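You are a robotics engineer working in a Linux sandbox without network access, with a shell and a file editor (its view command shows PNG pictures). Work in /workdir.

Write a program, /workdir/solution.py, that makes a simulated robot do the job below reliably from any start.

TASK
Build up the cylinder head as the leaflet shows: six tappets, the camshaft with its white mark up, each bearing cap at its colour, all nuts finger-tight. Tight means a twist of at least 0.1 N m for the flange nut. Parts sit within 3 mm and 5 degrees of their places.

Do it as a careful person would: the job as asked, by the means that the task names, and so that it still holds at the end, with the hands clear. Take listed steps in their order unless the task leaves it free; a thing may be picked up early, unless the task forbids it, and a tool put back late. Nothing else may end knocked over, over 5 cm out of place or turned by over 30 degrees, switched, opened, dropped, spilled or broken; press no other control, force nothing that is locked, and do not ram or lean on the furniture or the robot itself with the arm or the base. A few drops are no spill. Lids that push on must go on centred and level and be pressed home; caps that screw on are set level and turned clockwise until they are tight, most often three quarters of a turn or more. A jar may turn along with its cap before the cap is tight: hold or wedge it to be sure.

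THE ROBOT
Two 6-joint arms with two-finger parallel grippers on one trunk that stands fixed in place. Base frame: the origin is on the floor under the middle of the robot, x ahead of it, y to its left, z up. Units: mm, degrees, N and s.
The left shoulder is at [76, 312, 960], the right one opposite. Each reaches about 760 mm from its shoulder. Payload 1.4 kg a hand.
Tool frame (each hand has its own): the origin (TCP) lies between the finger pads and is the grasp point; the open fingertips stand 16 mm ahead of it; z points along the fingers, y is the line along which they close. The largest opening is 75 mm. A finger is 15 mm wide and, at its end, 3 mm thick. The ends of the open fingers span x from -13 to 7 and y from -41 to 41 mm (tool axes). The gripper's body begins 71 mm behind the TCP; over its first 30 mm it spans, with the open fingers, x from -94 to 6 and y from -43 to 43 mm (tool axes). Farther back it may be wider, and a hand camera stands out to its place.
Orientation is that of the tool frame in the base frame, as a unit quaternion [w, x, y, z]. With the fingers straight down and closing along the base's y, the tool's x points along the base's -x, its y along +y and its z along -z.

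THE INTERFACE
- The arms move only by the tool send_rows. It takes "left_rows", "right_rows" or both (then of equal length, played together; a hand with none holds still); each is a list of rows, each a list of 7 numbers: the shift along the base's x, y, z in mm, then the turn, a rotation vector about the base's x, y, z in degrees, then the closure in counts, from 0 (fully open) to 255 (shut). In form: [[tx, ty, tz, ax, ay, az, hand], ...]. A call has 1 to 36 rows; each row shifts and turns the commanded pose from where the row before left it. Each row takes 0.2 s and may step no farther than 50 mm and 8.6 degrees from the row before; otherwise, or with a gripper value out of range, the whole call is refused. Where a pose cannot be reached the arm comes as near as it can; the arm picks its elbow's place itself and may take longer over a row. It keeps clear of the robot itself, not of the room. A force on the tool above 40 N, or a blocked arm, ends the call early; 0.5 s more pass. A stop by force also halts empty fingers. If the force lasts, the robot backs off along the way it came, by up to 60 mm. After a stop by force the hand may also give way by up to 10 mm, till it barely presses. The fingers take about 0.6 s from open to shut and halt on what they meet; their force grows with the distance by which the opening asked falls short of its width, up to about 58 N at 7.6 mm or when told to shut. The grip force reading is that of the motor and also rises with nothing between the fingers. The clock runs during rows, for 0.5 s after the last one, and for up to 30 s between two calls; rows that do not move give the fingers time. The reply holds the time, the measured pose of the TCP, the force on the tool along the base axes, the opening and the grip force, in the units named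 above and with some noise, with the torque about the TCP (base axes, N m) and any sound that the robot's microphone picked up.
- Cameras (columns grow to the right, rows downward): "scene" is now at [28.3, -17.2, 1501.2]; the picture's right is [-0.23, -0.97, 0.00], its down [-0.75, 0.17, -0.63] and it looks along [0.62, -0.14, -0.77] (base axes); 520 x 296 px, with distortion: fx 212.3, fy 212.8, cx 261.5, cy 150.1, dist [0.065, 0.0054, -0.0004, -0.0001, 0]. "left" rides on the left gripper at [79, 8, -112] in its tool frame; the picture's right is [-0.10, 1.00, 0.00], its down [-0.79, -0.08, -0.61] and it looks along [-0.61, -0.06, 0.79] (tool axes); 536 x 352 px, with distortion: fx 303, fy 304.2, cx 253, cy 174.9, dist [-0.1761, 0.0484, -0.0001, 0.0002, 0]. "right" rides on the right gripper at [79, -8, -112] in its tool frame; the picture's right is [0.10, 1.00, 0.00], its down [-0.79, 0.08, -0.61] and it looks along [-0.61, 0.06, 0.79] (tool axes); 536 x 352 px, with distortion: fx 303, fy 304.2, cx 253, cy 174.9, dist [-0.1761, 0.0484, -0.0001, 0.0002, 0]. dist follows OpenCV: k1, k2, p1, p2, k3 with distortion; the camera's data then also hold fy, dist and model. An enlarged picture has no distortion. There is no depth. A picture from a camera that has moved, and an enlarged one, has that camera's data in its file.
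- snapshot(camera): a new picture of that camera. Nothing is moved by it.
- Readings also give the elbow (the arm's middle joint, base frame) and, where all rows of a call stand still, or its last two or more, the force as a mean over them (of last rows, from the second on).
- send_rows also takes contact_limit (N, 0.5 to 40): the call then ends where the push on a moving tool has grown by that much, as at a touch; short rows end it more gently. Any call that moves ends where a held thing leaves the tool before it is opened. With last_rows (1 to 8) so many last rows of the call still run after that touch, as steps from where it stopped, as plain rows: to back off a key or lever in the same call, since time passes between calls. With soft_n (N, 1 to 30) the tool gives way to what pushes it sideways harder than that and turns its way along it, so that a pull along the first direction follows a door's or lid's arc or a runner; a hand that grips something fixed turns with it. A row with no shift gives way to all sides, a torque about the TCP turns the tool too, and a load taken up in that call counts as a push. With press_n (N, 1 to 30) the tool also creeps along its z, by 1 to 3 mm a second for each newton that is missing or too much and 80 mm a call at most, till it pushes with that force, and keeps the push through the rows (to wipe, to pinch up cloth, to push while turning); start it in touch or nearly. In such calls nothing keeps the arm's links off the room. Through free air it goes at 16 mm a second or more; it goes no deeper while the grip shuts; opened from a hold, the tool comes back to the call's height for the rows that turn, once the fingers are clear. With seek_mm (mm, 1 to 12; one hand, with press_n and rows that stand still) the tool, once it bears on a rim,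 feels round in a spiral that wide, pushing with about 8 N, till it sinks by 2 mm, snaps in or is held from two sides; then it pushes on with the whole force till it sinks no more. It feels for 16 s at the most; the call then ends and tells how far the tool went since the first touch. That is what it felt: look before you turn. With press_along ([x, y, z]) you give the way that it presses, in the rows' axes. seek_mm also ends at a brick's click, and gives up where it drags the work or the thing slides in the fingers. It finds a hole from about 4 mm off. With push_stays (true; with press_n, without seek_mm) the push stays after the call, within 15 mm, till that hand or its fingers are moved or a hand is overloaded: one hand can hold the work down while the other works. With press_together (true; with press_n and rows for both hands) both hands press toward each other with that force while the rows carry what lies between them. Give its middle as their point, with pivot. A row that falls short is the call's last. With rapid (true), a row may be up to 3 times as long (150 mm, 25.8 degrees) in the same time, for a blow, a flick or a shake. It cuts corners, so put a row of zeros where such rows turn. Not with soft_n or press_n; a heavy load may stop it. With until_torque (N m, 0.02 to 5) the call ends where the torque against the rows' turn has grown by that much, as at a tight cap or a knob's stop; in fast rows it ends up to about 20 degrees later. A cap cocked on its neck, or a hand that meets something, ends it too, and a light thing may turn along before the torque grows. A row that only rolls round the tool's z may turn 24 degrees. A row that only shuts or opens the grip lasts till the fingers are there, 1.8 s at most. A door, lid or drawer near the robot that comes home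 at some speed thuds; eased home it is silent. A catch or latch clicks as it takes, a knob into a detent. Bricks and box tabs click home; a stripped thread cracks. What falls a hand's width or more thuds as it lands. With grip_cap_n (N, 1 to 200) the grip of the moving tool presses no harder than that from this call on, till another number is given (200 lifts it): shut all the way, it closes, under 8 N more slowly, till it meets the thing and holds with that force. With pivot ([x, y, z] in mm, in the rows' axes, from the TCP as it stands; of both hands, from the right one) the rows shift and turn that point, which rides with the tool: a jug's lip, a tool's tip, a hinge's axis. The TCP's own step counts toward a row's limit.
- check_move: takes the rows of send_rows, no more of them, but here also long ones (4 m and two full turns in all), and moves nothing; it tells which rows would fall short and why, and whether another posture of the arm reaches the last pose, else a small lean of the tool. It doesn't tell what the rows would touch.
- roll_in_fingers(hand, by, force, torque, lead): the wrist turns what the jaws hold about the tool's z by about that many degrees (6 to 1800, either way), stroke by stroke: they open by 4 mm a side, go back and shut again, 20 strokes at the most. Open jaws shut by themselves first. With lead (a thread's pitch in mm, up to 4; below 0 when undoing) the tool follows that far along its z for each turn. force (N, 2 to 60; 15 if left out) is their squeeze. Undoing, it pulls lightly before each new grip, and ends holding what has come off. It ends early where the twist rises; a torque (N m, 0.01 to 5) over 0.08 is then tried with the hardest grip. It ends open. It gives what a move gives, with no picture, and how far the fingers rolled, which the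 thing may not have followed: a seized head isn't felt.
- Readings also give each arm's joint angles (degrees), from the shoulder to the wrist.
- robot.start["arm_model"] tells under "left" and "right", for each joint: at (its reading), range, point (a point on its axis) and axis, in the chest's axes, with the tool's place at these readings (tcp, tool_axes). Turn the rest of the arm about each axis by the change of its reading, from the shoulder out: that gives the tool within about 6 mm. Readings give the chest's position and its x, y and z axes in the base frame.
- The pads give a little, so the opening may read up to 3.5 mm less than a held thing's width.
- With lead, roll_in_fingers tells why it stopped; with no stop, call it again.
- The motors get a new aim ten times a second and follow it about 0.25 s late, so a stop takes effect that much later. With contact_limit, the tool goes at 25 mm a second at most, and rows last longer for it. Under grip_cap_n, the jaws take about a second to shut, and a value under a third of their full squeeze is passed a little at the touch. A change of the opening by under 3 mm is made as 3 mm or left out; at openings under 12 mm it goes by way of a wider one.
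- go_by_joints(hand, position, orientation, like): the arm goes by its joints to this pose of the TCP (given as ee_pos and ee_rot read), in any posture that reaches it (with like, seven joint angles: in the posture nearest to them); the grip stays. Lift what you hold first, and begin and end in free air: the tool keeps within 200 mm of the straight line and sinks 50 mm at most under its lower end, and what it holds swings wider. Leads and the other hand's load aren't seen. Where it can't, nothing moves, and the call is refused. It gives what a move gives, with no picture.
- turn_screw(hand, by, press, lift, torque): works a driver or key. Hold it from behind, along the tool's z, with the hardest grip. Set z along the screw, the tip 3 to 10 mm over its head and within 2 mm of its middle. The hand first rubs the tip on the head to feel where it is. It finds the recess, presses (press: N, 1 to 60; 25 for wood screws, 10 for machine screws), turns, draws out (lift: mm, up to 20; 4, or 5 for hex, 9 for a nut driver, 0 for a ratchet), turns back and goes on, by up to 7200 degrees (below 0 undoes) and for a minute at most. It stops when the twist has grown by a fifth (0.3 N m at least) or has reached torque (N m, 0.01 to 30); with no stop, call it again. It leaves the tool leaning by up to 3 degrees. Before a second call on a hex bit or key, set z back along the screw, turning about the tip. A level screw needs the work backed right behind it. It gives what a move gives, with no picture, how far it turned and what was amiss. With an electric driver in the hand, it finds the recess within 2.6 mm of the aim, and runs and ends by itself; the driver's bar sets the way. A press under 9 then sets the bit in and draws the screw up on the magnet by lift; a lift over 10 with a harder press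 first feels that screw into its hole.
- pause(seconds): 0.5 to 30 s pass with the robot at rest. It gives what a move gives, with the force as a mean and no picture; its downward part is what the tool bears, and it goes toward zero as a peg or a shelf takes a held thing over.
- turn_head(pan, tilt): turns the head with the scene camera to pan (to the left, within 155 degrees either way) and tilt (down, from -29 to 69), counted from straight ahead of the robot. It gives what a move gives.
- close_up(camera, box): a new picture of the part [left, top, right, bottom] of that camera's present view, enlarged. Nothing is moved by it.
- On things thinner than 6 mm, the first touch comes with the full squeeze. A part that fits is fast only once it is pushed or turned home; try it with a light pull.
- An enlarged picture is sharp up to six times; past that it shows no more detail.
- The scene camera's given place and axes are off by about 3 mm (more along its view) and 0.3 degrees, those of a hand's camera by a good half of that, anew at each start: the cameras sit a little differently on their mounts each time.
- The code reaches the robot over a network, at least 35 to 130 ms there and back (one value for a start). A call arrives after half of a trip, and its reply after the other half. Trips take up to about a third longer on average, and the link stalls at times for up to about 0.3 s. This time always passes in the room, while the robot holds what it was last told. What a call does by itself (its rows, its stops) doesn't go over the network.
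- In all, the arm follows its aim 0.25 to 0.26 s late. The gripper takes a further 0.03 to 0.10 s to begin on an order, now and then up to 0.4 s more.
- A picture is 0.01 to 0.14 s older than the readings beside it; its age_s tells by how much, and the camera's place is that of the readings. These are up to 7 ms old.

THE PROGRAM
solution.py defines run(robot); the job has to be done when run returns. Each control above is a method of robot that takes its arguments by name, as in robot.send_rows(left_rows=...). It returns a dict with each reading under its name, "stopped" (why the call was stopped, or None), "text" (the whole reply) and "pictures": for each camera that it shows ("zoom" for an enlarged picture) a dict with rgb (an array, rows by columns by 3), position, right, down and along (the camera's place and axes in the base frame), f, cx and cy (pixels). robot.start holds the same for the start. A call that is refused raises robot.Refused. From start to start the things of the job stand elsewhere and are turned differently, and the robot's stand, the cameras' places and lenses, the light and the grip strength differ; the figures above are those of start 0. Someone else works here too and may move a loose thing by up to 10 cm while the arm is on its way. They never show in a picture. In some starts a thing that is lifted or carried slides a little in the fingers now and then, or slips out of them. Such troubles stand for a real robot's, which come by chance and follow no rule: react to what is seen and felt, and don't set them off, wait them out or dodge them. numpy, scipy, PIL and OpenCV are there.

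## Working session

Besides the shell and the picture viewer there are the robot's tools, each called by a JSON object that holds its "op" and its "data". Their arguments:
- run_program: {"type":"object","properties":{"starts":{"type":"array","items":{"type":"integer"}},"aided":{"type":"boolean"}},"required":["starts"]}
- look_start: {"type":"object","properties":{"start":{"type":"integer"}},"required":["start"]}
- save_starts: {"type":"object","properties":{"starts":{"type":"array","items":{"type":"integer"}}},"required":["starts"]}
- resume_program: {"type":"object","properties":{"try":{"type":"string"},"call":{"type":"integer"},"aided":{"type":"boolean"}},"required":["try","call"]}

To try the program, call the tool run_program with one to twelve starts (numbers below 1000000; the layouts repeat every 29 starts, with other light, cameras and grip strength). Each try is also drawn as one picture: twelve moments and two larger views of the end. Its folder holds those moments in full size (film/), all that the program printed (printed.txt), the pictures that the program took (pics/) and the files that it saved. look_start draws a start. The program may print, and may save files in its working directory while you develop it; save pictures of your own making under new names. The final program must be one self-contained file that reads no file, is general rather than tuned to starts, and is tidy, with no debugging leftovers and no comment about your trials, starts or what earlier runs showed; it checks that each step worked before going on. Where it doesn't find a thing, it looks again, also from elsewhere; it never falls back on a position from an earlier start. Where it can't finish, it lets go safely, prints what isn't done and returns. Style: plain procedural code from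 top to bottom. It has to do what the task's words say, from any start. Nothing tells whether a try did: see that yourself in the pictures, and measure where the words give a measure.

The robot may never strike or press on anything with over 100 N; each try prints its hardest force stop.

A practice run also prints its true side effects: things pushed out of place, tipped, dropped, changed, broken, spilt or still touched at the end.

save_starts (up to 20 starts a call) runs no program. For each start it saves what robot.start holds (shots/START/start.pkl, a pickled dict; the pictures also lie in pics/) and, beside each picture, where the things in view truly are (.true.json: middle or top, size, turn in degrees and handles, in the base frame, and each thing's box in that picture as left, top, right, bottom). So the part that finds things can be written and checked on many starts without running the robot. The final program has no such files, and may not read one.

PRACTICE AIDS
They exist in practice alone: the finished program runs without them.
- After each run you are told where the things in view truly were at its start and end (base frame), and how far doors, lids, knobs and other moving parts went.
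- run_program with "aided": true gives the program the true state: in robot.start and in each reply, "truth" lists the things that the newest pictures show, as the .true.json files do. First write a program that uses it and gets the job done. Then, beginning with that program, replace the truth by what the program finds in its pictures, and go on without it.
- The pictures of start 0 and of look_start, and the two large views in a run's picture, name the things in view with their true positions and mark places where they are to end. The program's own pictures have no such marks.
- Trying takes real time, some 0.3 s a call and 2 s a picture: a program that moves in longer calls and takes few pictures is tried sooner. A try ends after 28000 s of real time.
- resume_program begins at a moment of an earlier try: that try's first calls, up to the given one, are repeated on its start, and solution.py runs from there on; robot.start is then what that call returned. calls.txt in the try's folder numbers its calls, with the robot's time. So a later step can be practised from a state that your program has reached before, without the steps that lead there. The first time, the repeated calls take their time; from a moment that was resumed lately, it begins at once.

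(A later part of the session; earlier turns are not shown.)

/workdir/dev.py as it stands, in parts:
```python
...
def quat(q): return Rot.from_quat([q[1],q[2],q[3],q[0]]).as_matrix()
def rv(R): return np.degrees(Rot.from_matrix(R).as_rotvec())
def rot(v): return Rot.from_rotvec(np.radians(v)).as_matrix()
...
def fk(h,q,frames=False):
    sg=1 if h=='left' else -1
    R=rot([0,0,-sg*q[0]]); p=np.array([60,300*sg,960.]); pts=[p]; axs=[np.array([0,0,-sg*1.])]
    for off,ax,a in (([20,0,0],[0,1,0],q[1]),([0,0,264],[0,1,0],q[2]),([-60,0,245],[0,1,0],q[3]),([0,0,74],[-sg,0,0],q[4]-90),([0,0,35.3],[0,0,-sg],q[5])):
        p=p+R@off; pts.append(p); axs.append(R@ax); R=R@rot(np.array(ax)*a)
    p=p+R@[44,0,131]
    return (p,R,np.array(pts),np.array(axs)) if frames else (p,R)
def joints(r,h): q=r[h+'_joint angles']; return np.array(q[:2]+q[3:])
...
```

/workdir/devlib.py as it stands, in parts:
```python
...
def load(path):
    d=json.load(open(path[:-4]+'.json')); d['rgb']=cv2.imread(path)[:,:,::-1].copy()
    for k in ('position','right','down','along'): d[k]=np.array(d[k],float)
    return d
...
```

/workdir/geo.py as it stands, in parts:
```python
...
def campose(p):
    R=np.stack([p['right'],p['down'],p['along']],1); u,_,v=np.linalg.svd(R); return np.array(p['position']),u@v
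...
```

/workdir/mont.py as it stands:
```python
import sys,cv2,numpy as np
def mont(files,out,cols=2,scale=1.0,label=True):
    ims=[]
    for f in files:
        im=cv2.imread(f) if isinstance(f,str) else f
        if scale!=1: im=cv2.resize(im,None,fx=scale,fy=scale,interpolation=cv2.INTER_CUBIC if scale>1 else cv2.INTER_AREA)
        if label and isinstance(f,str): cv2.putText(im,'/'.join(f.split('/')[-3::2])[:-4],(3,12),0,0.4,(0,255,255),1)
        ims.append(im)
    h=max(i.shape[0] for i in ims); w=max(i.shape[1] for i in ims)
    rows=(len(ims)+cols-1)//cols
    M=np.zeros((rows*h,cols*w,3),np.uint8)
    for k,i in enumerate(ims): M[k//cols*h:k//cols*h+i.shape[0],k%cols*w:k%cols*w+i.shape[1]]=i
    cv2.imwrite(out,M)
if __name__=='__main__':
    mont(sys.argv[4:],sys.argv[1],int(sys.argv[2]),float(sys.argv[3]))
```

View /workdir/tmp/m.png

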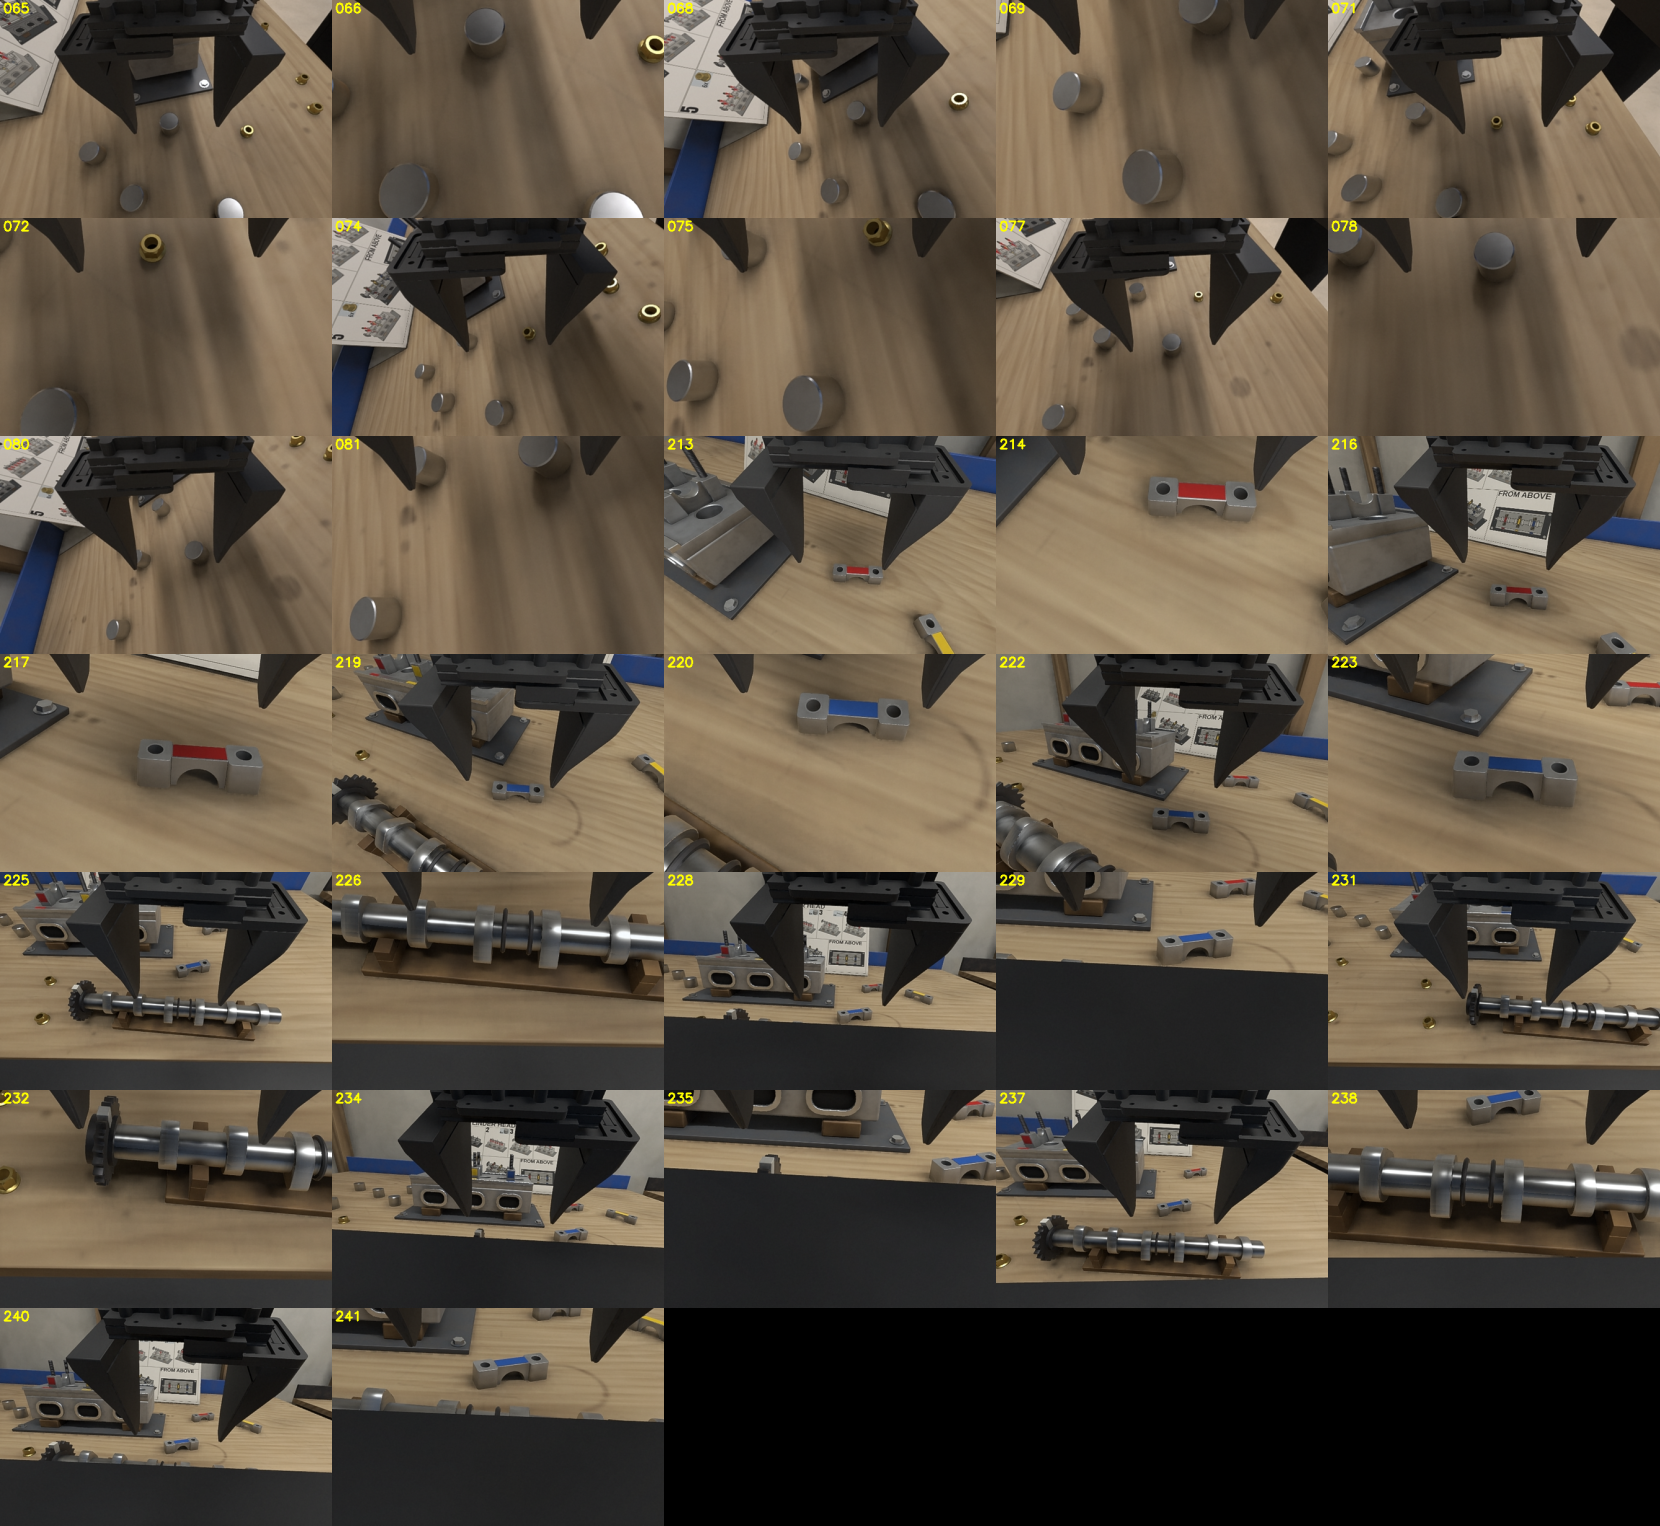

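```bash
cd /workdir; cat ba1.py; echo ------; cat ba2.py | head -50; python3 -c "
import pickle;d=pickle.load(open('tmp/ba2.pkl','rb'));print(type(d),len(d));print(d[0] if not isinstance(d,dict) else d.keys())"
```

```text
from geo import *
import glob
from mont import mont
A=[pickle.load(open(f,'rb')) for f in sorted(glob.glob('runs/007_start16/my/*.pkl'))]
Hd=[p for p in A if p['tag']=='head']; V=[Hd[i:i+3] for i in range(0,len(Hd),3)]+[[p for p in A if p['tag']=='scenehead']]
H=np.array([475,-50,826.]); g=dict(G0); poses=[]
for v in V:
    C,R=campose(v[0]); c,r=coarse(v,C-H,R,g); c,r,o=fit(v,c,r,g,((5,1.8),(3,1))); poses.append((c,r))
    print(v[0]['cam'],c-C+H,rv(r@R.T),[(len(a[1]),round(a[4].mean(),2)) for a in o])
pickle.dump((V,poses),open('tmp/ba1.pkl','wb'))
mont([draw(V[i][k],*poses[i],g) for i,k in ((0,0),(1,1),(3,2),(20,0))],'tmp/a.png',2)
------
from geo import *
V,poses=pickle.load(open('tmp/ba1.pkl','rb')); del V[8],poses[8]
g=dict(G0); keys=list(g)
for it,stage in enumerate((((8,3),),)*2+(((5,1.8),),)*3+(((3,1),),)*4):
    N=np.eye(len(keys))*.05; rhs=np.zeros(len(keys)); stat={}
    for k,v in enumerate(V):
        C,R,out=fit(v,*poses[k],g,stage); poses[k]=(C,R)
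        P,T,lab=edges(g,C); dP=np.array([(edges({**g,a:g[a]+.01},C)[0]-P)/.01 for a in keys])
        A=[];Bm=[];b=[]
        for p,i,n,tg,w,r in out:
            c=(P[i]-C)@R; d=np.c_[n,-(n*c[:,:2]).sum(1)/c[:,2]]*p['f']/c[:,2:]; sw=np.sqrt(w)[:,None]
            A.append(np.c_[d,np.cross(c,d)*np.pi/180]*sw); Bm.append(np.einsum('kij,ij->ik',dP[:,i]@R,d)*sw); b.append(r*sw[:,0])
            for l,ww,rr in zip(lab[i],w,r): stat.setdefault(l,[]).append((ww,rr))
        A=np.vstack(A);Bm=np.vstack(Bm);b=np.concatenate(b); Q=np.linalg.qr(A)[0]; Bm=Bm-Q@(Q.T@Bm)
        N+=Bm.T@Bm; rhs+=Bm.T@b
    for a,x in zip(keys,np.linalg.solve(N,rhs)): g[a]+=x
print({a:round(float(x),2) for a,x in g.items()})
for l,s in stat.items(): s=np.array(s); print(l,len(s),'w %.2f rms %.2f'%(s[:,0].mean(),np.sqrt((s[:,0]*s[:,1]**2).sum()/s[:,0].sum())),end='; ')
pickle.dump((V,poses,g),open('tmp/ba2.pkl','wb'))
H=np.array([475,-50,826.]);print()
for v,(c,r) in zip(V,poses):
    C,R=campose(v[0]); h=v[0]['cam']
    if h=='scene': print(c-C+H,rv(r@R.T)); continue
    T=np.array(v[0]['read'][h+'_ee_pos']); print(h,c+H+r@R.T@(T-C)-T,rv(r@R.T),joints(v[0]['read'],h))
<class 'tuple'> 3
[[{'position': array([ 324.3,   73.6, 1018.5]), 'right': array([0.5893, 0.8078, 0.0162]), 'down': array([ 0.4882, -0.372 ,  0.7895]), 'along': array([ 0.6437, -0.4573, -0.6136]), 'f': 255.0, 'cx': 252.2, 'cy': 174.2, 'age_s': 0.116, 'rgb': array([[[117, 110, 103],
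        [120, 114, 107],
        [122, 115, 109],
        ...,
        [ 87,  75,  58],
        [ 86,  73,  58],
        [ 89,  76,  60]],

       [[121, 114, 107],
        [119, 112, 106],
        [119, 112, 106],
        ...,
        [ 88,  76,  60],
        [ 88,  74,  59],
        [ 89,  76,  60]],

       [[119, 111, 104],
        [116, 108, 102],
        [118, 109, 103],
        ...,
        [ 87,  74,  59],
        [ 88,  75,  59],
        [ 90,  77,  62]],

       ...,

       [[255, 243, 236],
        [255, 250, 243],
        [255, 250, 244],
        ...,
        [108, 102,  95],
        [108, 102,  95],
        [107, 102,  94]],

       [[255, 246, 239],
        [255, 246, 240],
        [254, 246, 240],
        ...,
        [108, 102,  95],
        [108, 102,  94],
        [107, 101,  94]],

       [[245, 238, 232],
        [248, 241, 235],
        [252, 245, 239],
        ...,
        [108, 103,  95],
        [110, 105,  97],
        [109, 104,  96]]], shape=(351, 536, 3), dtype=uint8), 'cam': 'left', 'read': {'stopped': None, 'text': "time: 13.4\nleft_ee_pos: [409.9, 13.5, 929.6]\nleft_ee_rot: [0.12, 0.261, 0.957, -0.037]\nleft_wrist_force: [-4.0, 2.8, -1.6]\nleft_mean force: [-3.81, 3.61, -2.11]\nleft_torque: [0.0, 0.05, -0.01]\nleft_finger_gap: 75.0\nleft_grip_force: 0.0\nleft_joint angles: [39.1, 38.1, 0.0, 64.4, 63.2, 91.6, 8.3]\nleft_elbow: [201.9, 185.1, 1168.2]\nright_ee_pos: [224.5, -496.5, 1019.7]\nright_ee_rot: [-0.005, -0.001, 1.0, -0.001]\nright_wrist_force: [-2.1, 2.6, -1.4]\nright_mean force: [-1.37, 2.05, -1.56]\nright_torque: [-0.03, 0.02, -0.03]\nright_finger_gap: 75.0\nright_grip_force: 0.0\nright_joint angles: [-43.0, 4.0, 0.0, 91.5, 84.8, 90.5, -43.1]\nright_elbow: [88.0, -326.3, 1222.8]\nleft joints allow a turn about the tool's z of: [130.0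, -110.0]\nchest position: [-0.0, 0.1, 960.0]\nchest axes: [[1.0, 0.0, 0.0], [0.0, 1.0, 0.0], [0.0, 0.0, 1.0]]\nhead pan, tilt: [0.0, 57.0]", 'time': 13.4, 'left_ee_pos': [409.9, 13.5, 929.6], 'left_ee_rot': [0.12, 0.261, 0.957, -0.037], 'left_wrist_force': [-4.0, 2.8, -1.6], 'left_mean force': [-3.81, 3.61, -2.11], 'left_torque': [0.0, 0.05, -0.01], 'left_finger_gap': 75.0, 'left_grip_force': 0.0, 'left_joint angles': [39.1, 38.1, 0.0, 64.4, 63.2, 91.6, 8.3], 'left_elbow': [201.9, 185.1, 1168.2], 'right_ee_pos': [224.5, -496.5, 1019.7], 'right_ee_rot': [-0.005, -0.001, 1.0, -0.001], 'right_wrist_force': [-2.1, 2.6, -1.4], 'right_mean force': [-1.37, 2.05, -1.56], 'right_torque': [-0.03, 0.02, -0.03], 'right_finger_gap': 75.0, 'right_grip_force': 0.0, 'right_joint angles': [-43.0, 4.0, 0.0, 91.5, 84.8, 90.5, -43.1], 'right_elbow': [88.0, -326.3, 1222.8], "left joints allow a turn about the tool's z of": [130.0, -110.0], 'chest position': [-0.0, 0.1, 960.0], 'chest axes': [[1.0, 0.0, 0.0], [0.0, 1.0, 0.0], [0.0, 0.0, 1.0]], 'head pan, tilt': [0.0, 57.0]}, 'tag': 'head', 'img': array([[[0.68329066, 0.6635267 , 0.643105  ],
        [0.68485254, 0.66539735, 0.6458779 ],
        [0.68785316, 0.66763043, 0.64999443],
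        ...,
        [0.586179  , 0.5426766 , 0.48056912],
        [0.5855528 , 0.5401332 , 0.48040634],
        [0.5877748 , 0.54213065, 0.4824429 ]],

       [[0.683769  , 0.6629551 , 0.64300585],
        [0.6830108 , 0.6621435 , 0.64319164],
        [0.6837357 , 0.6622266 , 0.6444447 ],
        ...,
        [0.58739185, 0.5435949 , 0.4824331 ],
        [0.58728576, 0.54149735, 0.48207626],
        [0.58920467, 0.5434008 , 0.48400792]],

       [[0.6793796 , 0.65581495, 0.63652086],
        [0.6775954 , 0.6535605 , 0.63528794],
        [0.678145  , 0.6536074 , 0.63559264],
        ...,
        [0.5872355 , 0.5427946 , 0.48216978],
        [0.58919704, 0.5435235 , 0.48375922],
        [0.5917037 , 0.5463212 , 0.48720813]],

       ...,

       [[0.97846764, 0.9426749 , 0.9289478 ],
        [0.9807167 , 0.9493341 , 0.9359086 ],
        [0.9843627 , 0.9574522 , 0.94463927],
        ...,
        [0.64930475, 0.6312554 , 0.60859853],
        [0.6485159 , 0.6311813 , 0.60792345],
        [0.6472059 , 0.6308354 , 0.60652584]],

       [[0.99554837, 0.9777428 , 0.96456814],
        [0.9961979 , 0.9797329 , 0.9670817 ],
        [0.9968543 , 0.98164845, 0.96939886],
        ...,
        [0.6507824 , 0.6329803 , 0.60945517],
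        [0.65105706, 0.63351524, 0.60956264],
        [0.6501947 , 0.632883  , 0.60897636]],

       [[0.990242  , 0.974574  , 0.9619144 ],
        [0.99221134, 0.97681963, 0.9644986 ],
        [0.9949241 , 0.9798565 , 0.96775025],
        ...,
        [0.65141475, 0.63450634, 0.61011094],
        [0.6528551 , 0.63632506, 0.61177   ],
        [0.65243024, 0.63592637, 0.6115701 ]]],
      shape=(351, 536, 3), dtype=float32), 'mask': array([[0, 0, 0, ..., 0, 0, 0],
       [0, 0, 0, ..., 0, 0, 0],
       [0, 0, 0, ..., 0, 0, 0],
       ...,
       [0, 0, 0, ..., 0, 0, 0],
       [0, 0, 0, ..., 0, 0, 0],
       [0, 0, 0, ..., 0, 0, 0]], shape=(351, 536), dtype=uint8)}, {'position': array([ 324.3,   73.6, 1018.5]), 'right': array([0.5892, 0.8078, 0.0162]), 'down': array([ 0.4882, -0.3719,  0.7895]), 'along': array([ 0.6438, -0.4572, -0.6136]), 'f': 521.5, 'cx': 450.0, 'cy': 348.8, 'age_s': 0.106, 'rgb': array([[[ 13,   8,   1],
        [ 22,  15,  10],
        [ 26,  17,  11],
        ...,
        [ 57,  58,  60],
        [ 56,  57,  59],
        [ 56,  56,  59]],

       [[ 21,  14,   8],
        [ 23,  16,   9],
        [ 26,  17,  11],
        ...,
        [ 57,  58,  60],
        [ 55,  56,  59],
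        [ 55,  55,  59]],

       [[ 19,  12,   5],
        [ 21,  14,   6],
        [ 23,  15,   8],
        ...,
        [ 56,  57,  59],
        [ 56,  56,  59],
        [ 56,  56,  59]],

       ...,

       [[158, 138, 111],
        [158, 137, 110],
        [156, 136, 109],
        ...,
        [131, 109,  83],
        [135, 113,  87],
        [139, 117,  90]],

       [[159, 139, 112],
        [158, 137, 110],
        [156, 135, 108],
        ...,
        [129, 107,  81],
        [133, 110,  84],
        [137, 114,  88]],

       [[157, 138, 110],
        [157, 136, 109],
        [155, 132, 106],
        ...,
        [131, 109,  83],
        [130, 108,  83],
        [132, 109,  83]]], shape=(351, 536, 3), dtype=uint8), 'cam': 'left', 'read': {'stopped': None, 'text': "time: 13.4\nleft_ee_pos: [409.9, 13.5, 929.6]\nleft_ee_rot: [0.12, 0.261, 0.957, -0.037]\nleft_wrist_force: [-4.0, 2.8, -1.6]\nleft_mean force: [-3.81, 3.61, -2.11]\nleft_torque: [0.0, 0.05, -0.01]\nleft_finger_gap: 75.0\nleft_grip_force: 0.0\nleft_joint angles: [39.1, 38.1, 0.0, 64.4, 63.2, 91.6, 8.3]\nleft_elbow: [201.9, 185.1, 1168.2]\nright_ee_pos: [224.5, -496.5, 1019.7]\nright_ee_rot: [-0.005, -0.001, 1.0, -0.001]\nright_wrist_force: [-2.1, 2.6, -1.4]\nright_mean force: [-1.37, 2.05, -1.56]\nright_torque: [-0.03, 0.02, -0.03]\nright_finger_gap: 75.0\nright_grip_force: 0.0\nright_joint angles: [-43.0, 4.0, 0.0, 91.5, 84.8, 90.5, -43.1]\nright_elbow: [88.0, -326.3, 1222.8]\nleft joints allow a turn about the tool's z of: [130.0, -110.0]\nchest position: [-0.0, 0.1, 960.0]\nchest axes: [[1.0, 0.0, 0.0], [0.0, 1.0, 0.0], [0.0, 0.0, 1.0]]\nhead pan, tilt: [0.0, 57.0]", 'time': 13.4, 'left_ee_pos': [409.9, 13.5, 929.6], 'left_ee_rot': [0.12, 0.261, 0.957, -0.037], 'left_wrist_force': [-4.0, 2.8, -1.6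], 'left_mean force': [-3.81, 3.61, -2.11], 'left_torque': [0.0, 0.05, -0.01], 'left_finger_gap': 75.0, 'left_grip_force': 0.0, 'left_joint angles': [39.1, 38.1, 0.0, 64.4, 63.2, 91.6, 8.3], 'left_elbow': [201.9, 185.1, 1168.2], 'right_ee_pos': [224.5, -496.5, 1019.7], 'right_ee_rot': [-0.005, -0.001, 1.0, -0.001], 'right_wrist_force': [-2.1, 2.6, -1.4], 'right_mean force': [-1.37, 2.05, -1.56], 'right_torque': [-0.03, 0.02, -0.03], 'right_finger_gap': 75.0, 'right_grip_force': 0.0, 'right_joint angles': [-43.0, 4.0, 0.0, 91.5, 84.8, 90.5, -43.1], 'right_elbow': [88.0, -326.3, 1222.8], "left joints allow a turn about the tool's z of": [130.0, -110.0], 'chest position': [-0.0, 0.1, 960.0], 'chest axes': [[1.0, 0.0, 0.0], [0.0, 1.0, 0.0], [0.0, 0.0, 1.0]], 'head pan, tilt': [0.0, 57.0]}, 'tag': 'head', 'img': array([[[0.2714025 , 0.2206609 , 0.14663023],
        [0.29201984, 0.23920083, 0.17908916],
        [0.3133282 , 0.2553149 , 0.20062813],
        ...,
        [0.47269204, 0.47692004, 0.4855135 ],
        [0.46820268, 0.4714726 , 0.48192877],
        [0.4670092 , 0.46877378, 0.48108953]],

       [[0.28236124, 0.23039502, 0.16188227],
        [0.29507917, 0.24188234, 0.17879793],
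        [0.3105991 , 0.25219736, 0.19454768],
        ...,
        [0.47202486, 0.47545806, 0.48440677],
        [0.46743697, 0.47022578, 0.4817276 ],
        [0.46623537, 0.46768296, 0.48105112]],

       [[0.28121006, 0.2270924 , 0.15392677],
        [0.2891066 , 0.23480321, 0.16202125],
        [0.30155098, 0.24397044, 0.17883757],
        ...,
        [0.46974692, 0.47204843, 0.48187396],
        [0.4672223 , 0.46892577, 0.48095635],
        [0.46632195, 0.46711135, 0.48044774]],

       ...,

       [[0.78742254, 0.7356388 , 0.65974945],
        [0.78581536, 0.73330647, 0.65729946],
        [0.7819909 , 0.7288727 , 0.6527355 ],
        ...,
        [0.72025204, 0.65713155, 0.57372844],
        [0.7274014 , 0.66469955, 0.5820277 ],
        [0.732715  , 0.67028594, 0.58756834]],

       [[0.78736675, 0.73506457, 0.6587813 ],
        [0.78580153, 0.73209614, 0.6558295 ],
        [0.78171307, 0.7265287 , 0.6503347 ],
        ...,
        [0.71625537, 0.6528448 , 0.56923604],
        [0.72200394, 0.65806204, 0.57561654],
        [0.7270566 , 0.66303355, 0.5809343 ]],

       [[0.78621477, 0.73430127, 0.65733165],
        [0.78481406, 0.7306908 , 0.65425295],
        [0.78071123, 0.7241205 , 0.64812946],
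        ...,
        [0.716562  , 0.6532848 , 0.5699025 ],
        [0.7186071 , 0.6545248 , 0.57244843],
        [0.72199214, 0.65737695, 0.5753731 ]]],
      shape=(351, 536, 3), dtype=float32), 'mask': array([[0, 0, 0, ..., 0, 0, 0],
       [0, 0, 0, ..., 0, 0, 0],
       [0, 0, 0, ..., 0, 0, 0],
       ...,
       [0, 0, 0, ..., 0, 0, 0],
       [0, 0, 0, ..., 0, 0, 0],
       [0, 0, 0, ..., 0, 0, 0]], shape=(351, 536), dtype=uint8)}, {'position': array([ 324.3,   73.6, 1018.5]), 'right': array([0.5891, 0.8078, 0.0163]), 'down': array([ 0.4882, -0.3719,  0.7895]), 'along': array([ 0.6438, -0.4572, -0.6136]), 'f': 514.1, 'cx': 28.2, 'cy': 348.6, 'age_s': 0.116, 'rgb': array([[[152, 131, 104],
        [157, 135, 109],
        [159, 137, 109],
        ...,
        [109,  93,  73],
        [109,  91,  72],
        [109,  91,  73]],

       [[153, 133, 105],
        [153, 131, 105],
        [154, 133, 105],
        ...,
        [108,  92,  72],
        [107,  91,  72],
        [108,  91,  73]],

       [[155, 133, 106],
        [155, 133, 106],
        [154, 132, 105],
        ...,
        [106,  91,  72],
        [105,  91,  71],
        [106,  91,  72]],

       ...,

       [[ 99,  96,  94],
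        [ 92,  92,  92],
        [ 90,  92,  95],
        ...,
        [106,  91,  73],
        [108,  92,  74],
        [108,  92,  75]],

       [[ 96,  94,  93],
        [ 94,  93,  94],
        [ 91,  93,  97],
        ...,
        [108,  93,  74],
        [107,  92,  74],
        [107,  91,  73]],

       [[ 96,  92,  91],
        [ 97,  95,  96],
        [ 96,  98, 101],
        ...,
        [108,  92,  74],
        [107,  92,  74],
        [107,  91,  75]]], shape=(351, 536, 3), dtype=uint8), 'cam': 'left', 'read': {'stopped': None, 'text': "time: 13.4\nleft_ee_pos: [409.9, 13.5, 929.6]\nleft_ee_rot: [0.12, 0.261, 0.957, -0.037]\nleft_wrist_force: [-4.0, 2.8, -1.6]\nleft_mean force: [-3.81, 3.61, -2.11]\nleft_torque: [0.0, 0.05, -0.01]\nleft_finger_gap: 75.0\nleft_grip_force: 0.0\nleft_joint angles: [39.1, 38.1, 0.0, 64.4, 63.2, 91.6, 8.3]\nleft_elbow: [201.9, 185.1, 1168.2]\nright_ee_pos: [224.5, -496.5, 1019.7]\nright_ee_rot: [-0.005, -0.001, 1.0, -0.001]\nright_wrist_force: [-2.1, 2.6, -1.4]\nright_mean force: [-1.37, 2.05, -1.56]\nright_torque: [-0.03, 0.02, -0.03]\nright_finger_gap: 75.0\nright_grip_force: 0.0\nright_joint angles: [-43.0, 4.0, 0.0, 91.5, 84.8, 90.5, -43.1]\nright_elbow: [88.0, -326.3, 1222.8]\nleft joints allow a turn about the tool's z of: [130.0, -110.0]\nchest position: [-0.0, 0.1, 960.0]\nchest axes: [[1.0, 0.0, 0.0], [0.0, 1.0, 0.0], [0.0, 0.0, 1.0]]\nhead pan, tilt: [0.0, 57.0]", 'time': 13.4, 'left_ee_pos': [409.9, 13.5, 929.6], 'left_ee_rot': [0.12, 0.261, 0.957, -0.037], 'left_wrist_force': [-4.0, 2.8, -1.6], 'left_mean force': [-3.81, 3.61, -2.11], 'left_torque': [0.0, 0.05, -0.01], 'left_finger_gap': 75.0, 'left_grip_force': 0.0, 'left_joint angles': [39.1, 38.1, 0.0, 64.4, 63.2, 91.6, 8.3], 'left_elbow': [201.9, 185.1, 1168.2], 'right_ee_pos':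 [224.5, -496.5, 1019.7], 'right_ee_rot': [-0.005, -0.001, 1.0, -0.001], 'right_wrist_force': [-2.1, 2.6, -1.4], 'right_mean force': [-1.37, 2.05, -1.56], 'right_torque': [-0.03, 0.02, -0.03], 'right_finger_gap': 75.0, 'right_grip_force': 0.0, 'right_joint angles': [-43.0, 4.0, 0.0, 91.5, 84.8, 90.5, -43.1], 'right_elbow': [88.0, -326.3, 1222.8], "left joints allow a turn about the tool's z of": [130.0, -110.0], 'chest position': [-0.0, 0.1, 960.0], 'chest axes': [[1.0, 0.0, 0.0], [0.0, 1.0, 0.0], [0.0, 0.0, 1.0]], 'head pan, tilt': [0.0, 57.0]}, 'tag': 'head', 'img': array([[[0.7764107 , 0.7208911 , 0.64371985],
< truncated lines 293-5747 >
        ...,
        [ 91,  79,  61],
        [ 93,  81,  63],
        [ 92,  80,  62]]], shape=(351, 536, 3), dtype=uint8), 'cam': 'right', 'read': {'stopped': None, 'text': "time: 170.9\nleft_ee_pos: [308.9, 462.9, 996.6]\nleft_ee_rot: [-0.011, 0.728, 0.679, 0.092]\nleft_wrist_force: [1.4, 0.0, -0.2]\nleft_mean force: [0.92, -0.23, -0.59]\nleft_torque: [0.03, -0.01, 0.05]\nleft_finger_gap: 75.0\nleft_grip_force: 0.1\nleft_joint angles: [-22.9, -8.4, 0.0, 110.9, 68.0, 94.8, -117.3]\nleft_elbow: [43.0, 293.1, 1220.9]\nright_ee_pos: [454.4, -109.3, 918.3]\nright_ee_rot: [0.211, -0.479, 0.843, 0.125]\nright_wrist_force: [4.6, 2.6, 0.7]\nright_mean force: [4.52, 2.05, 0.33]\nright_torque: [-0.07, 0.06, -0.04]\nright_finger_gap: 75.0\nright_grip_force: 0.0\nright_joint angles: [22.5, 24.4, 0.0, 90.1, 42.3, 73.1, -33.3]\nright_elbow: [179.1, -251.1, 1200.0]\nright joints allow a turn about the tool's z of: [160.0, -80.0]\nchest position: [-0.0, 0.1, 960.0]\nchest axes: [[1.0, 0.0, 0.0], [0.0, 1.0, 0.0], [0.0, 0.0, 1.0]]\nhead pan, tilt: [0.0, 57.0]", 'time': 170.9, 'left_ee_pos': [308.9, 462.9, 996.6], 'left_ee_rot': [-0.011, 0.728, 0.679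, 0.092], 'left_wrist_force': [1.4, 0.0, -0.2], 'left_mean force': [0.92, -0.23, -0.59], 'left_torque': [0.03, -0.01, 0.05], 'left_finger_gap': 75.0, 'left_grip_force': 0.1, 'left_joint angles': [-22.9, -8.4, 0.0, 110.9, 68.0, 94.8, -117.3], 'left_elbow': [43.0, 293.1, 1220.9], 'right_ee_pos': [454.4, -109.3, 918.3], 'right_ee_rot': [0.211, -0.479, 0.843, 0.125], 'right_wrist_force': [4.6, 2.6, 0.7], 'right_mean force': [4.52, 2.05, 0.33], 'right_torque': [-0.07, 0.06, -0.04], 'right_finger_gap': 75.0, 'right_grip_force': 0.0, 'right_joint angles': [22.5, 24.4, 0.0, 90.1, 42.3, 73.1, -33.3], 'right_elbow': [179.1, -251.1, 1200.0], "right joints allow a turn about the tool's z of": [160.0, -80.0], 'chest position': [-0.0, 0.1, 960.0], 'chest axes': [[1.0, 0.0, 0.0], [0.0, 1.0, 0.0], [0.0, 0.0, 1.0]], 'head pan, tilt': [0.0, 57.0]}, 'tag': 'head', 'img': array([[[0.79480267, 0.74204445, 0.6514002 ],
        [0.7940239 , 0.74066085, 0.6490336 ],
        [0.79348224, 0.73978984, 0.6466175 ],
        ...,
        [0.5823612 , 0.57762057, 0.56321144],
        [0.53973734, 0.5418694 , 0.5366409 ],
        [0.5305174 , 0.535164  , 0.5334912 ]],

       [[0.7956112 , 0.7423484 , 0.6509989 ],
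        [0.7941689 , 0.7406133 , 0.6483651 ],
        [0.79309046, 0.73935145, 0.6462501 ],
        ...,
        [0.5935543 , 0.5870334 , 0.57161695],
        [0.54812497, 0.54865104, 0.5412474 ],
        [0.5329722 , 0.5362148 , 0.5327169 ]],

       [[0.79789317, 0.7442183 , 0.6525264 ],
        [0.7958807 , 0.742257  , 0.6503937 ],
        [0.7932076 , 0.73950106, 0.6479651 ],
        ...,
        [0.61207193, 0.6013503 , 0.58532506],
        [0.5679817 , 0.5644515 , 0.5542293 ],
        [0.54168874, 0.5420566 , 0.5352723 ]],

       ...,

       [[0.881514  , 0.8683387 , 0.84080553],
        [0.8815255 , 0.8682021 , 0.840669  ],
        [0.8807191 , 0.8676322 , 0.8400976 ],
        ...,
        [0.5949795 , 0.55485183, 0.487959  ],
        [0.5939314 , 0.5538323 , 0.48763418],
        [0.5934962 , 0.5521405 , 0.48655623]],

       [[0.8810682 , 0.8676162 , 0.8400681 ],
        [0.8805206 , 0.86697024, 0.83949494],
        [0.8803018 , 0.86666965, 0.83945745],
        ...,
        [0.59669864, 0.5559914 , 0.48960084],
        [0.597198  , 0.5562703 , 0.49076217],
        [0.59730315, 0.5552538 , 0.4903308 ]],

       [[0.88152146, 0.8680483 , 0.8405308 ],
        [0.8807542 , 0.8670293 , 0.8397392 ],
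        [0.88078034, 0.8665945 , 0.84004724],
        ...,
        [0.59768236, 0.5569096 , 0.49062535],
        [0.59980035, 0.5589235 , 0.4930792 ],
        [0.5998808 , 0.5584447 , 0.49285138]]],
      shape=(351, 536, 3), dtype=float32), 'mask': array([[0, 0, 0, ..., 0, 0, 0],
       [0, 0, 0, ..., 0, 0, 0],
       [0, 0, 0, ..., 0, 0, 0],
       ...,
       [0, 0, 0, ..., 0, 0, 0],
       [0, 0, 0, ..., 0, 0, 0],
       [0, 0, 0, ..., 0, 0, 0]], shape=(351, 536), dtype=uint8)}, {'position': array([ 398.7, -219.8,  979.2]), 'right': array([-0.9004,  0.4331, -0.04  ]), 'down': array([0.1424, 0.3805, 0.9137]), 'along': array([ 0.411 ,  0.8171, -0.4043]), 'f': 514.1, 'cx': 28.2, 'cy': 348.6, 'age_s': 0.123, 'rgb': array([[[130, 131, 129],
        [133, 135, 134],
        [134, 134, 133],
        ...,
        [170, 150, 117],
        [171, 150, 118],
        [174, 152, 120]],

       [[132, 133, 133],
        [133, 134, 134],
        [134, 135, 134],
        ...,
        [168, 147, 115],
        [171, 149, 117],
        [172, 150, 118]],

       [[131, 134, 134],
        [132, 134, 133],
        [132, 133, 133],
        ...,
        [168, 147, 115],
        [169, 147, 116],
        [167, 146, 114]],

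       ...,

       [[ 44,  34,  20],
        [101,  88,  71],
        [160, 143, 120],
        ...,
        [110, 107, 101],
        [110, 108, 101],
        [111, 109, 103]],

       [[118, 102,  81],
        [157, 139, 115],
        [159, 139, 111],
        ...,
        [108, 105,  99],
        [110, 108, 101],
        [111, 108, 102]],

       [[162, 141, 115],
        [155, 134, 106],
        [152, 131, 102],
        ...,
        [109, 106, 100],
        [112, 109, 103],
        [112, 109, 103]]], shape=(351, 536, 3), dtype=uint8), 'cam': 'right', 'read': {'stopped': None, 'text': "time: 170.9\nleft_ee_pos: [308.9, 462.9, 996.6]\nleft_ee_rot: [-0.011, 0.728, 0.679, 0.092]\nleft_wrist_force: [1.4, 0.0, -0.2]\nleft_mean force: [0.92, -0.23, -0.59]\nleft_torque: [0.03, -0.01, 0.05]\nleft_finger_gap: 75.0\nleft_grip_force: 0.1\nleft_joint angles: [-22.9, -8.4, 0.0, 110.9, 68.0, 94.8, -117.3]\nleft_elbow: [43.0, 293.1, 1220.9]\nright_ee_pos: [454.4, -109.3, 918.3]\nright_ee_rot: [0.211, -0.479, 0.843, 0.125]\nright_wrist_force: [4.6, 2.6, 0.7]\nright_mean force: [4.52, 2.05, 0.33]\nright_torque: [-0.07, 0.06, -0.04]\nright_finger_gap: 75.0\nright_grip_force: 0.0\nright_joint angles: [22.5, 24.4, 0.0, 90.1, 42.3, 73.1, -33.3]\nright_elbow: [179.1, -251.1, 1200.0]\nright joints allow a turn about the tool's z of: [160.0, -80.0]\nchest position: [-0.0, 0.1, 960.0]\nchest axes: [[1.0, 0.0, 0.0], [0.0, 1.0, 0.0], [0.0, 0.0, 1.0]]\nhead pan, tilt: [0.0, 57.0]", 'time': 170.9, 'left_ee_pos': [308.9, 462.9, 996.6], 'left_ee_rot': [-0.011, 0.728, 0.679, 0.092], 'left_wrist_force': [1.4, 0.0, -0.2], 'left_mean force': [0.92, -0.23, -0.59], 'left_torque': [0.03, -0.01, 0.05], 'left_finger_gap': 75.0, 'left_grip_force': 0.1, 'left_joint angles': [-22.9, -8.4, 0.0, 110.9, 68.0, 94.8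, -117.3], 'left_elbow': [43.0, 293.1, 1220.9], 'right_ee_pos': [454.4, -109.3, 918.3], 'right_ee_rot': [0.211, -0.479, 0.843, 0.125], 'right_wrist_force': [4.6, 2.6, 0.7], 'right_mean force': [4.52, 2.05, 0.33], 'right_torque': [-0.07, 0.06, -0.04], 'right_finger_gap': 75.0, 'right_grip_force': 0.0, 'right_joint angles': [22.5, 24.4, 0.0, 90.1, 42.3, 73.1, -33.3], 'right_elbow': [179.1, -251.1, 1200.0], "right joints allow a turn about the tool's z of": [160.0, -80.0], 'chest position': [-0.0, 0.1, 960.0], 'chest axes': [[1.0, 0.0, 0.0], [0.0, 1.0, 0.0], [0.0, 0.0, 1.0]], 'head pan, tilt': [0.0, 57.0]}, 'tag': 'head', 'img': array([[[0.7188689 , 0.7222744 , 0.7197862 ],
        [0.72148055, 0.72479457, 0.72268003],
        [0.7233209 , 0.7249305 , 0.7229623 ],
        ...,
        [0.8156134 , 0.76431996, 0.67573667],
        [0.81888896, 0.7661206 , 0.67896694],
        [0.82154536, 0.7679482 , 0.681351  ]],

       [[0.71948725, 0.7232887 , 0.7221373 ],
        [0.7212692 , 0.7247215 , 0.7233937 ],
        [0.72243065, 0.7246247 , 0.72325087],
        ...,
        [0.81418216, 0.7617721 , 0.67381865],
        [0.8170986 , 0.7635616 , 0.6766359 ],
        [0.8187493 , 0.7648409 , 0.67809975]],

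       [[0.7190741 , 0.7242037 , 0.72325206],
        [0.72017336, 0.7244313 , 0.7229184 ],
        [0.7205319 , 0.7235766 , 0.7221711 ],
        ...,
        [0.8126884 , 0.75951266, 0.6723667 ],
        [0.8129264 , 0.75900143, 0.6725755 ],
        [0.81219816, 0.75845736, 0.6715884 ]],

       ...,

       [[0.54108036, 0.49806878, 0.4309703 ],
        [0.6240054 , 0.58135104, 0.51771563],
        [0.73981804, 0.69491774, 0.62881964],
        ...,
        [0.65611994, 0.6475628 , 0.6281042 ],
        [0.6578152 , 0.6502699 , 0.63011146],
        [0.6591692 , 0.6517411 , 0.632151  ]],

       [[0.69152313, 0.6431607 , 0.5723976 ],
        [0.735636  , 0.68735975, 0.61659896],
        [0.77602684, 0.7250251 , 0.64917016],
        ...,
        [0.6536223 , 0.64516956, 0.6259991 ],
        [0.6573709 , 0.64985514, 0.630054  ],
        [0.6592852 , 0.65161014, 0.6322832 ]],

       [[0.7576557 , 0.7065537 , 0.634018  ],
        [0.771348  , 0.71973234, 0.64456123],
        [0.7791746 , 0.7250948 , 0.6446658 ],
        ...,
        [0.6538611 , 0.6450978 , 0.62627697],
        [0.6587974 , 0.65057164, 0.6314532 ],
        [0.66076076, 0.65236366, 0.6335239 ]]],
      shape=(351, 536, 3), dtype=float32), 'mask': array([[0, 0, 0, ..., 0, 0, 0],
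       [0, 0, 0, ..., 0, 0, 0],
       [0, 0, 0, ..., 0, 0, 0],
       ...,
       [0, 0, 0, ..., 0, 0, 0],
       [0, 0, 0, ..., 0, 0, 0],
       [0, 0, 0, ..., 0, 0, 0]], shape=(351, 536), dtype=uint8)}], [{'position': array([  24. ,   -0. , 1493.2]), 'right': array([-4.e-04, -1.e+00,  0.e+00]), 'down': array([-8.384e-01,  3.000e-04, -5.450e-01]), 'along': array([ 5.450e-01, -2.000e-04, -8.384e-01]), 'f': 879.7, 'cx': 208.8, 'cy': 162.6, 'age_s': 0.118, 'rgb': array([[[164, 134,  98],
        [158, 131,  95],
        [157, 130,  94],
        ...,
        [168, 139, 101],
        [170, 140, 103],
        [170, 138, 101]],

       [[166, 136, 101],
        [163, 135, 100],
        [164, 136, 101],
        ...,
        [172, 141, 103],
        [176, 145, 106],
        [175, 143, 105]],

       [[164, 135, 100],
        [161, 133,  98],
        [163, 135, 100],
        ...,
        [175, 144, 106],
        [178, 147, 109],
        [179, 148, 110]],

       ...,

       [[149, 121,  92],
        [149, 123,  92],
        [150, 126,  95],
        ...,
        [147, 136, 123],
        [135, 119,  99],
        [126, 103,  77]],

       [[148, 124,  91],
        [146, 121,  90],
        [148, 123,  91],
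        ...,
        [147, 135, 120],
        [129, 110,  90],
        [127, 103,  80]],

       [[151, 124,  92],
        [150, 122,  91],
        [148, 121,  90],
        ...,
        [119, 104,  88],
        [124, 104,  82],
        [122, 101,  76]]], shape=(295, 520, 3), dtype=uint8), 'cam': 'scene', 'read': {'stopped': None, 'text': 'time: 7.5\nleft_ee_pos: [225.5, 496.9, 1019.3]\nleft_ee_rot: [-0.005, -0.005, 1.0, 0.002]\nleft_wrist_force: [-1.7, -2.6, -2.7]\nleft_torque: [-0.01, 0.02, 0.07]\nleft_finger_gap: 75.0\nleft_grip_force: 0.0\nleft_joint angles: [-43.0, 4.1, 0.0, 91.5, 84.6, 90.5, -42.4]\nleft_elbow: [87.9, 326.0, 1223.1]\nright_ee_pos: [224.3, -496.1, 1019.5]\nright_ee_rot: [-0.006, -0.001, 1.0, -0.001]\nright_wrist_force: [-2.3, 1.8, -1.6]\nright_torque: [0.0, 0.06, 0.01]\nright_finger_gap: 75.0\nright_grip_force: 0.0\nright_joint angles: [-43.0, 4.0, 0.0, 91.6, 84.9, 90.5, -43.1]\nright_elbow: [88.0, -326.3, 1222.8]\nchest position: [-0.0, 0.1, 960.0]\nchest axes: [[1.0, 0.0, 0.0], [0.0, 1.0, 0.0], [0.0, 0.0, 1.0]]\nhead pan, tilt: [0.0, 57.0]', 'time': 7.5, 'left_ee_pos': [225.5, 496.9, 1019.3], 'left_ee_rot': [-0.005, -0.005, 1.0, 0.002], 'left_wrist_force': [-1.7, -2.6, -2.7], 'left_torque': [-0.01, 0.02, 0.07], 'left_finger_gap': 75.0, 'left_grip_force': 0.0, 'left_joint angles': [-43.0, 4.1, 0.0, 91.5, 84.6, 90.5, -42.4], 'left_elbow': [87.9, 326.0, 1223.1], 'right_ee_pos': [224.3, -496.1, 1019.5], 'right_ee_rot': [-0.006, -0.001, 1.0, -0.001], 'right_wrist_force': [-2.3, 1.8, -1.6], 'right_torque': [0.0, 0.06, 0.01], 'right_finger_gap': 75.0, 'right_grip_force': 0.0, 'right_joint angles': [-43.0, 4.0, 0.0, 91.6, 84.9, 90.5, -43.1], 'right_elbow': [88.0, -326.3, 1222.8], 'chest position': [-0.0, 0.1, 960.0], 'chest axes': [[1.0, 0.0, 0.0], [0.0, 1.0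, 0.0], [0.0, 0.0, 1.0]], 'head pan, tilt': [0.0, 57.0]}, 'tag': 'scenehead', 'img': array([[[0.79897094, 0.7246472 , 0.62096584],
        [0.7946579 , 0.7224023 , 0.6183536 ],
        [0.7915958 , 0.72015136, 0.6160578 ],
        ...,
        [0.81554526, 0.7403846 , 0.631941  ],
        [0.82099843, 0.74429387, 0.6370119 ],
        [0.8220737 , 0.74366796, 0.63683814]],

       [[0.8011161 , 0.7269108 , 0.62475324],
        [0.7982833 , 0.7257134 , 0.62337023],
        [0.797499  , 0.72557336, 0.6231965 ],
        ...,
        [0.821604  , 0.7455383 , 0.6378944 ],
        [0.82703274, 0.7500971 , 0.64260924],
        [0.8283318 , 0.7504529 , 0.64342207]],

       [[0.80235946, 0.7295028 , 0.6282778 ],
        [0.8009885 , 0.72875696, 0.6277502 ],
        [0.8017017 , 0.7297515 , 0.6284558 ],
        ...,
        [0.8309647 , 0.75435656, 0.64899194],
        [0.8357359 , 0.75956416, 0.65367514],
        [0.8376172 , 0.76161754, 0.65587926]],

       ...,

       [[0.76099104, 0.6902306 , 0.5979323 ],
        [0.756686  , 0.6878102 , 0.59297067],
        [0.75213337, 0.6855946 , 0.587449  ],
        ...,
        [0.74410087, 0.71232146, 0.670962  ],
        [0.7259119 , 0.67806655, 0.6172396 ],
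        [0.71463513, 0.656054  , 0.58265495]],

       [[0.76242113, 0.69345856, 0.59767014],
        [0.76140285, 0.6923559 , 0.5971194 ],
        [0.7612768 , 0.69356793, 0.5983016 ],
        ...,
        [0.73370856, 0.6980652 , 0.6530347 ],
        [0.7165725 , 0.6646242 , 0.6022342 ],
        [0.7070873 , 0.6458549 , 0.5735472 ]],

       [[0.7647077 , 0.6943489 , 0.59791726],
        [0.76318026, 0.6920741 , 0.5966423 ],
        [0.76044416, 0.6904063 , 0.5950855 ],
        ...,
        [0.70967185, 0.6692647 , 0.620525  ],
        [0.7048838 , 0.65027994, 0.5846036 ],
        [0.7004727 , 0.6390197 , 0.5646075 ]]],
      shape=(295, 520, 3), dtype=float32), 'mask': array([[0, 0, 0, ..., 0, 0, 0],
       [0, 0, 0, ..., 0, 0, 0],
       [0, 0, 0, ..., 0, 0, 0],
       ...,
       [0, 0, 0, ..., 0, 0, 0],
       [0, 0, 0, ..., 0, 0, 0],
       [0, 0, 0, ..., 0, 0, 0]], shape=(295, 520), dtype=uint8)}]]
```

```bash
cd /workdir; cat > tmp/a.py <<'E'
import sys; sys.path.insert(0,'/workdir')
from dev import *
from geo import campose
from scipy.optimize import least_squares
V,poses,g=pickle.load(open('tmp/ba2.pkl','rb'))
D=[]
for v,(c,r) in zip(V,poses):
    h=v[0]['cam']
    if h=='scene': continue
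    rd=v[0]['read']; C,R=campose(v[0]); T=np.array(rd[h+'_ee_pos']); Rt=quat(rd[h+'_ee_rot'])
    D.append((h,joints(rd,h),T,Rt,C,R,c,r))
pickle.dump(D,open('tmp/cal16.pkl','wb'))
def grav(h,q):
    p,R,pts,axs=fk(h,q,True); M=[((pts[1]+pts[2])/2,1.2,1),((pts[2]+pts[3])/2,1.,2),(pts[4],.5,3),(p-R@[40,0,110],1.,5)]
    return np.array([sum(m*np.cross(c-pts[j],[0,0,-9.81])@axs[j] for c,m,k in M if k>=j)/1000 for j in range(6)])
def res(x,mode,show=False):
    H=x[:3]+[475,-50,826]; RH=rot([0,0,x[3]]); out=[]
    for h,q,T,Rt,C,R,c,r in D:
        y=x[4:28] if h=='left' else x[28:52]; t=grav(h,q)
        dq=y[:6]+(y[12:18]*t if mode>=1 else 0)+(y[18:24]*np.tanh(t/.1) if mode>=2 else 0)
        p0,R0=fk(h,q); p1,R1=fk(h,q+dq); W=R1@R0.T
        Tt=p1+W@(T-p0); Rn=W@Rt; Cp=Tt+W@(C-T)+Rn@y[6:9]; Rp=W@R@rot(y[9:12])
        Cm=H+RH@c; Rm=RH@r; k=R.T@(T-C)
        e=np.r_[Cm+Rm@k-Cp-Rp@k,rv(Rm@Rp.T)]; out.append(e/[.5,.5,.5,.15,.15,.15])
    out=np.array(out)
    if show: print(mode,'rms',(out*[.5,.5,.5,.15,.15,.15]).std(0),x[:4],'\n',x[4:28],'\n',x[28:])
    s=np.r_[[2.]*6,[2]*3,[.2]*3,[.1,.3,.3,1,1,1],[.5]*6]
    return np.r_[out.ravel(),x[:4]/[5,5,3,2],x[4:28]/s,x[28:]/s]
np.set_printoptions(precision=2)
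for mode in (0,1,2): res(least_squares(res,np.zeros(52),args=(mode,)).x,mode,True)
print(len(D))
E
python3 tmp/a.py | cut -c1-250 | head -40
```

```text
0 rms [0.48 0.82 0.74 0.17 0.13 0.13] [-2.19 -7.04  1.33 -0.76] 
 [ 0.26  0.24  0.63 -0.71 -0.95  0.87  2.17  0.75 -2.16 -0.22  0.19  0.12  0.    0.   -0.    0.   -0.   -0.    0.   -0.    0.   -0.    0.    0.  ] 
 [-0.35 -0.9   1.85 -0.4   1.25  1.52  0.71  1.96  1.77 -0.21 -0.18 -0.18  0.    0.    0.    0.    0.    0.    0.    0.    0.    0.    0.    0.  ]
1 rms [0.49 0.73 0.54 0.12 0.11 0.12] [-2.23 -6.43  3.74 -0.62] 
 [ 0.21 -1.26 -0.81 -0.27 -0.87  0.95  1.82  0.43 -0.64 -0.26  0.12  0.07  0.    0.11  0.2   0.6   0.19 -0.05  0.   -0.    0.   -0.   -0.    0.  ] 
 [-0.29 -1.77  0.47  0.25  1.3   1.44  0.67  1.98  3.08 -0.27 -0.13 -0.13  0.    0.08  0.13  0.44  0.69 -0.01  0.    0.    0.    0.    0.    0.  ]
2 rms [0.48 0.73 0.53 0.11 0.1  0.13] [-2.52 -6.45  3.92 -0.64] 
 [ 0.24 -1.29 -0.7  -0.2  -0.86  0.97  1.85  0.47 -0.56 -0.26  0.13  0.08  0.    0.12  0.2   0.67 -0.09 -0.03 -0.   -0.08 -0.04 -0.11  0.07 -0.06] 
 [-0.27 -1.8   0.49  0.26  1.32  1.48  0.68  1.99  3.33 -0.29 -0.13 -0.13 -0.    0.09  0.13  0.43 -0.34 -0.01  0.   -0.11  0.03  0.07  0.21 -0.04]
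19
```

```bash
cd /workdir
cat > tmp/a.py <<'E'
import sys; sys.path.insert(0,'/workdir')
import pickle,glob,cv2,numpy as np
from mont import mont
ims=[]
for f in sorted(glob.glob('runs/007_start16/my/*.pkl')):
    p=pickle.load(open(f,'rb'))
    if p['tag'].startswith('fing'):
        print(f[-7:-4],p['cam'],round(p['f']),p['read'][p['cam']+'_finger_gap'],end=' | ')
        im=p['rgb'][::-1,::-1,::-1].copy(); im=(255*(im/255.)**.6).astype('u1'); cv2.putText(im,f[-7:-4],(5,20),0,.7,(0,255,255),2); ims.append(im)
mont(ims[:6],'tmp/m.png',3,1)
E
python3 tmp/a.py | cut -c1-900
```

```text
049 left 255 75.0 | 050 left 749 75.0 | 052 left 255 50.0 | 053 left 749 50.0 | 055 left 255 26.0 | 056 left 749 26.0 | 058 left 255 12.9 | 059 left 749 12.9 | 061 left 255 0.0 | 062 left 749 0.0 | 197 right 255 75.0 | 198 right 749 75.0 | 200 right 255 50.0 | 201 right 749 50.0 | 203 right 255 26.0 | 204 right 749 26.0 | 206 right 255 12.9 | 207 right 749 12.9 | 209 right 255 0.0 | 210 right 749 0.0 | 
```

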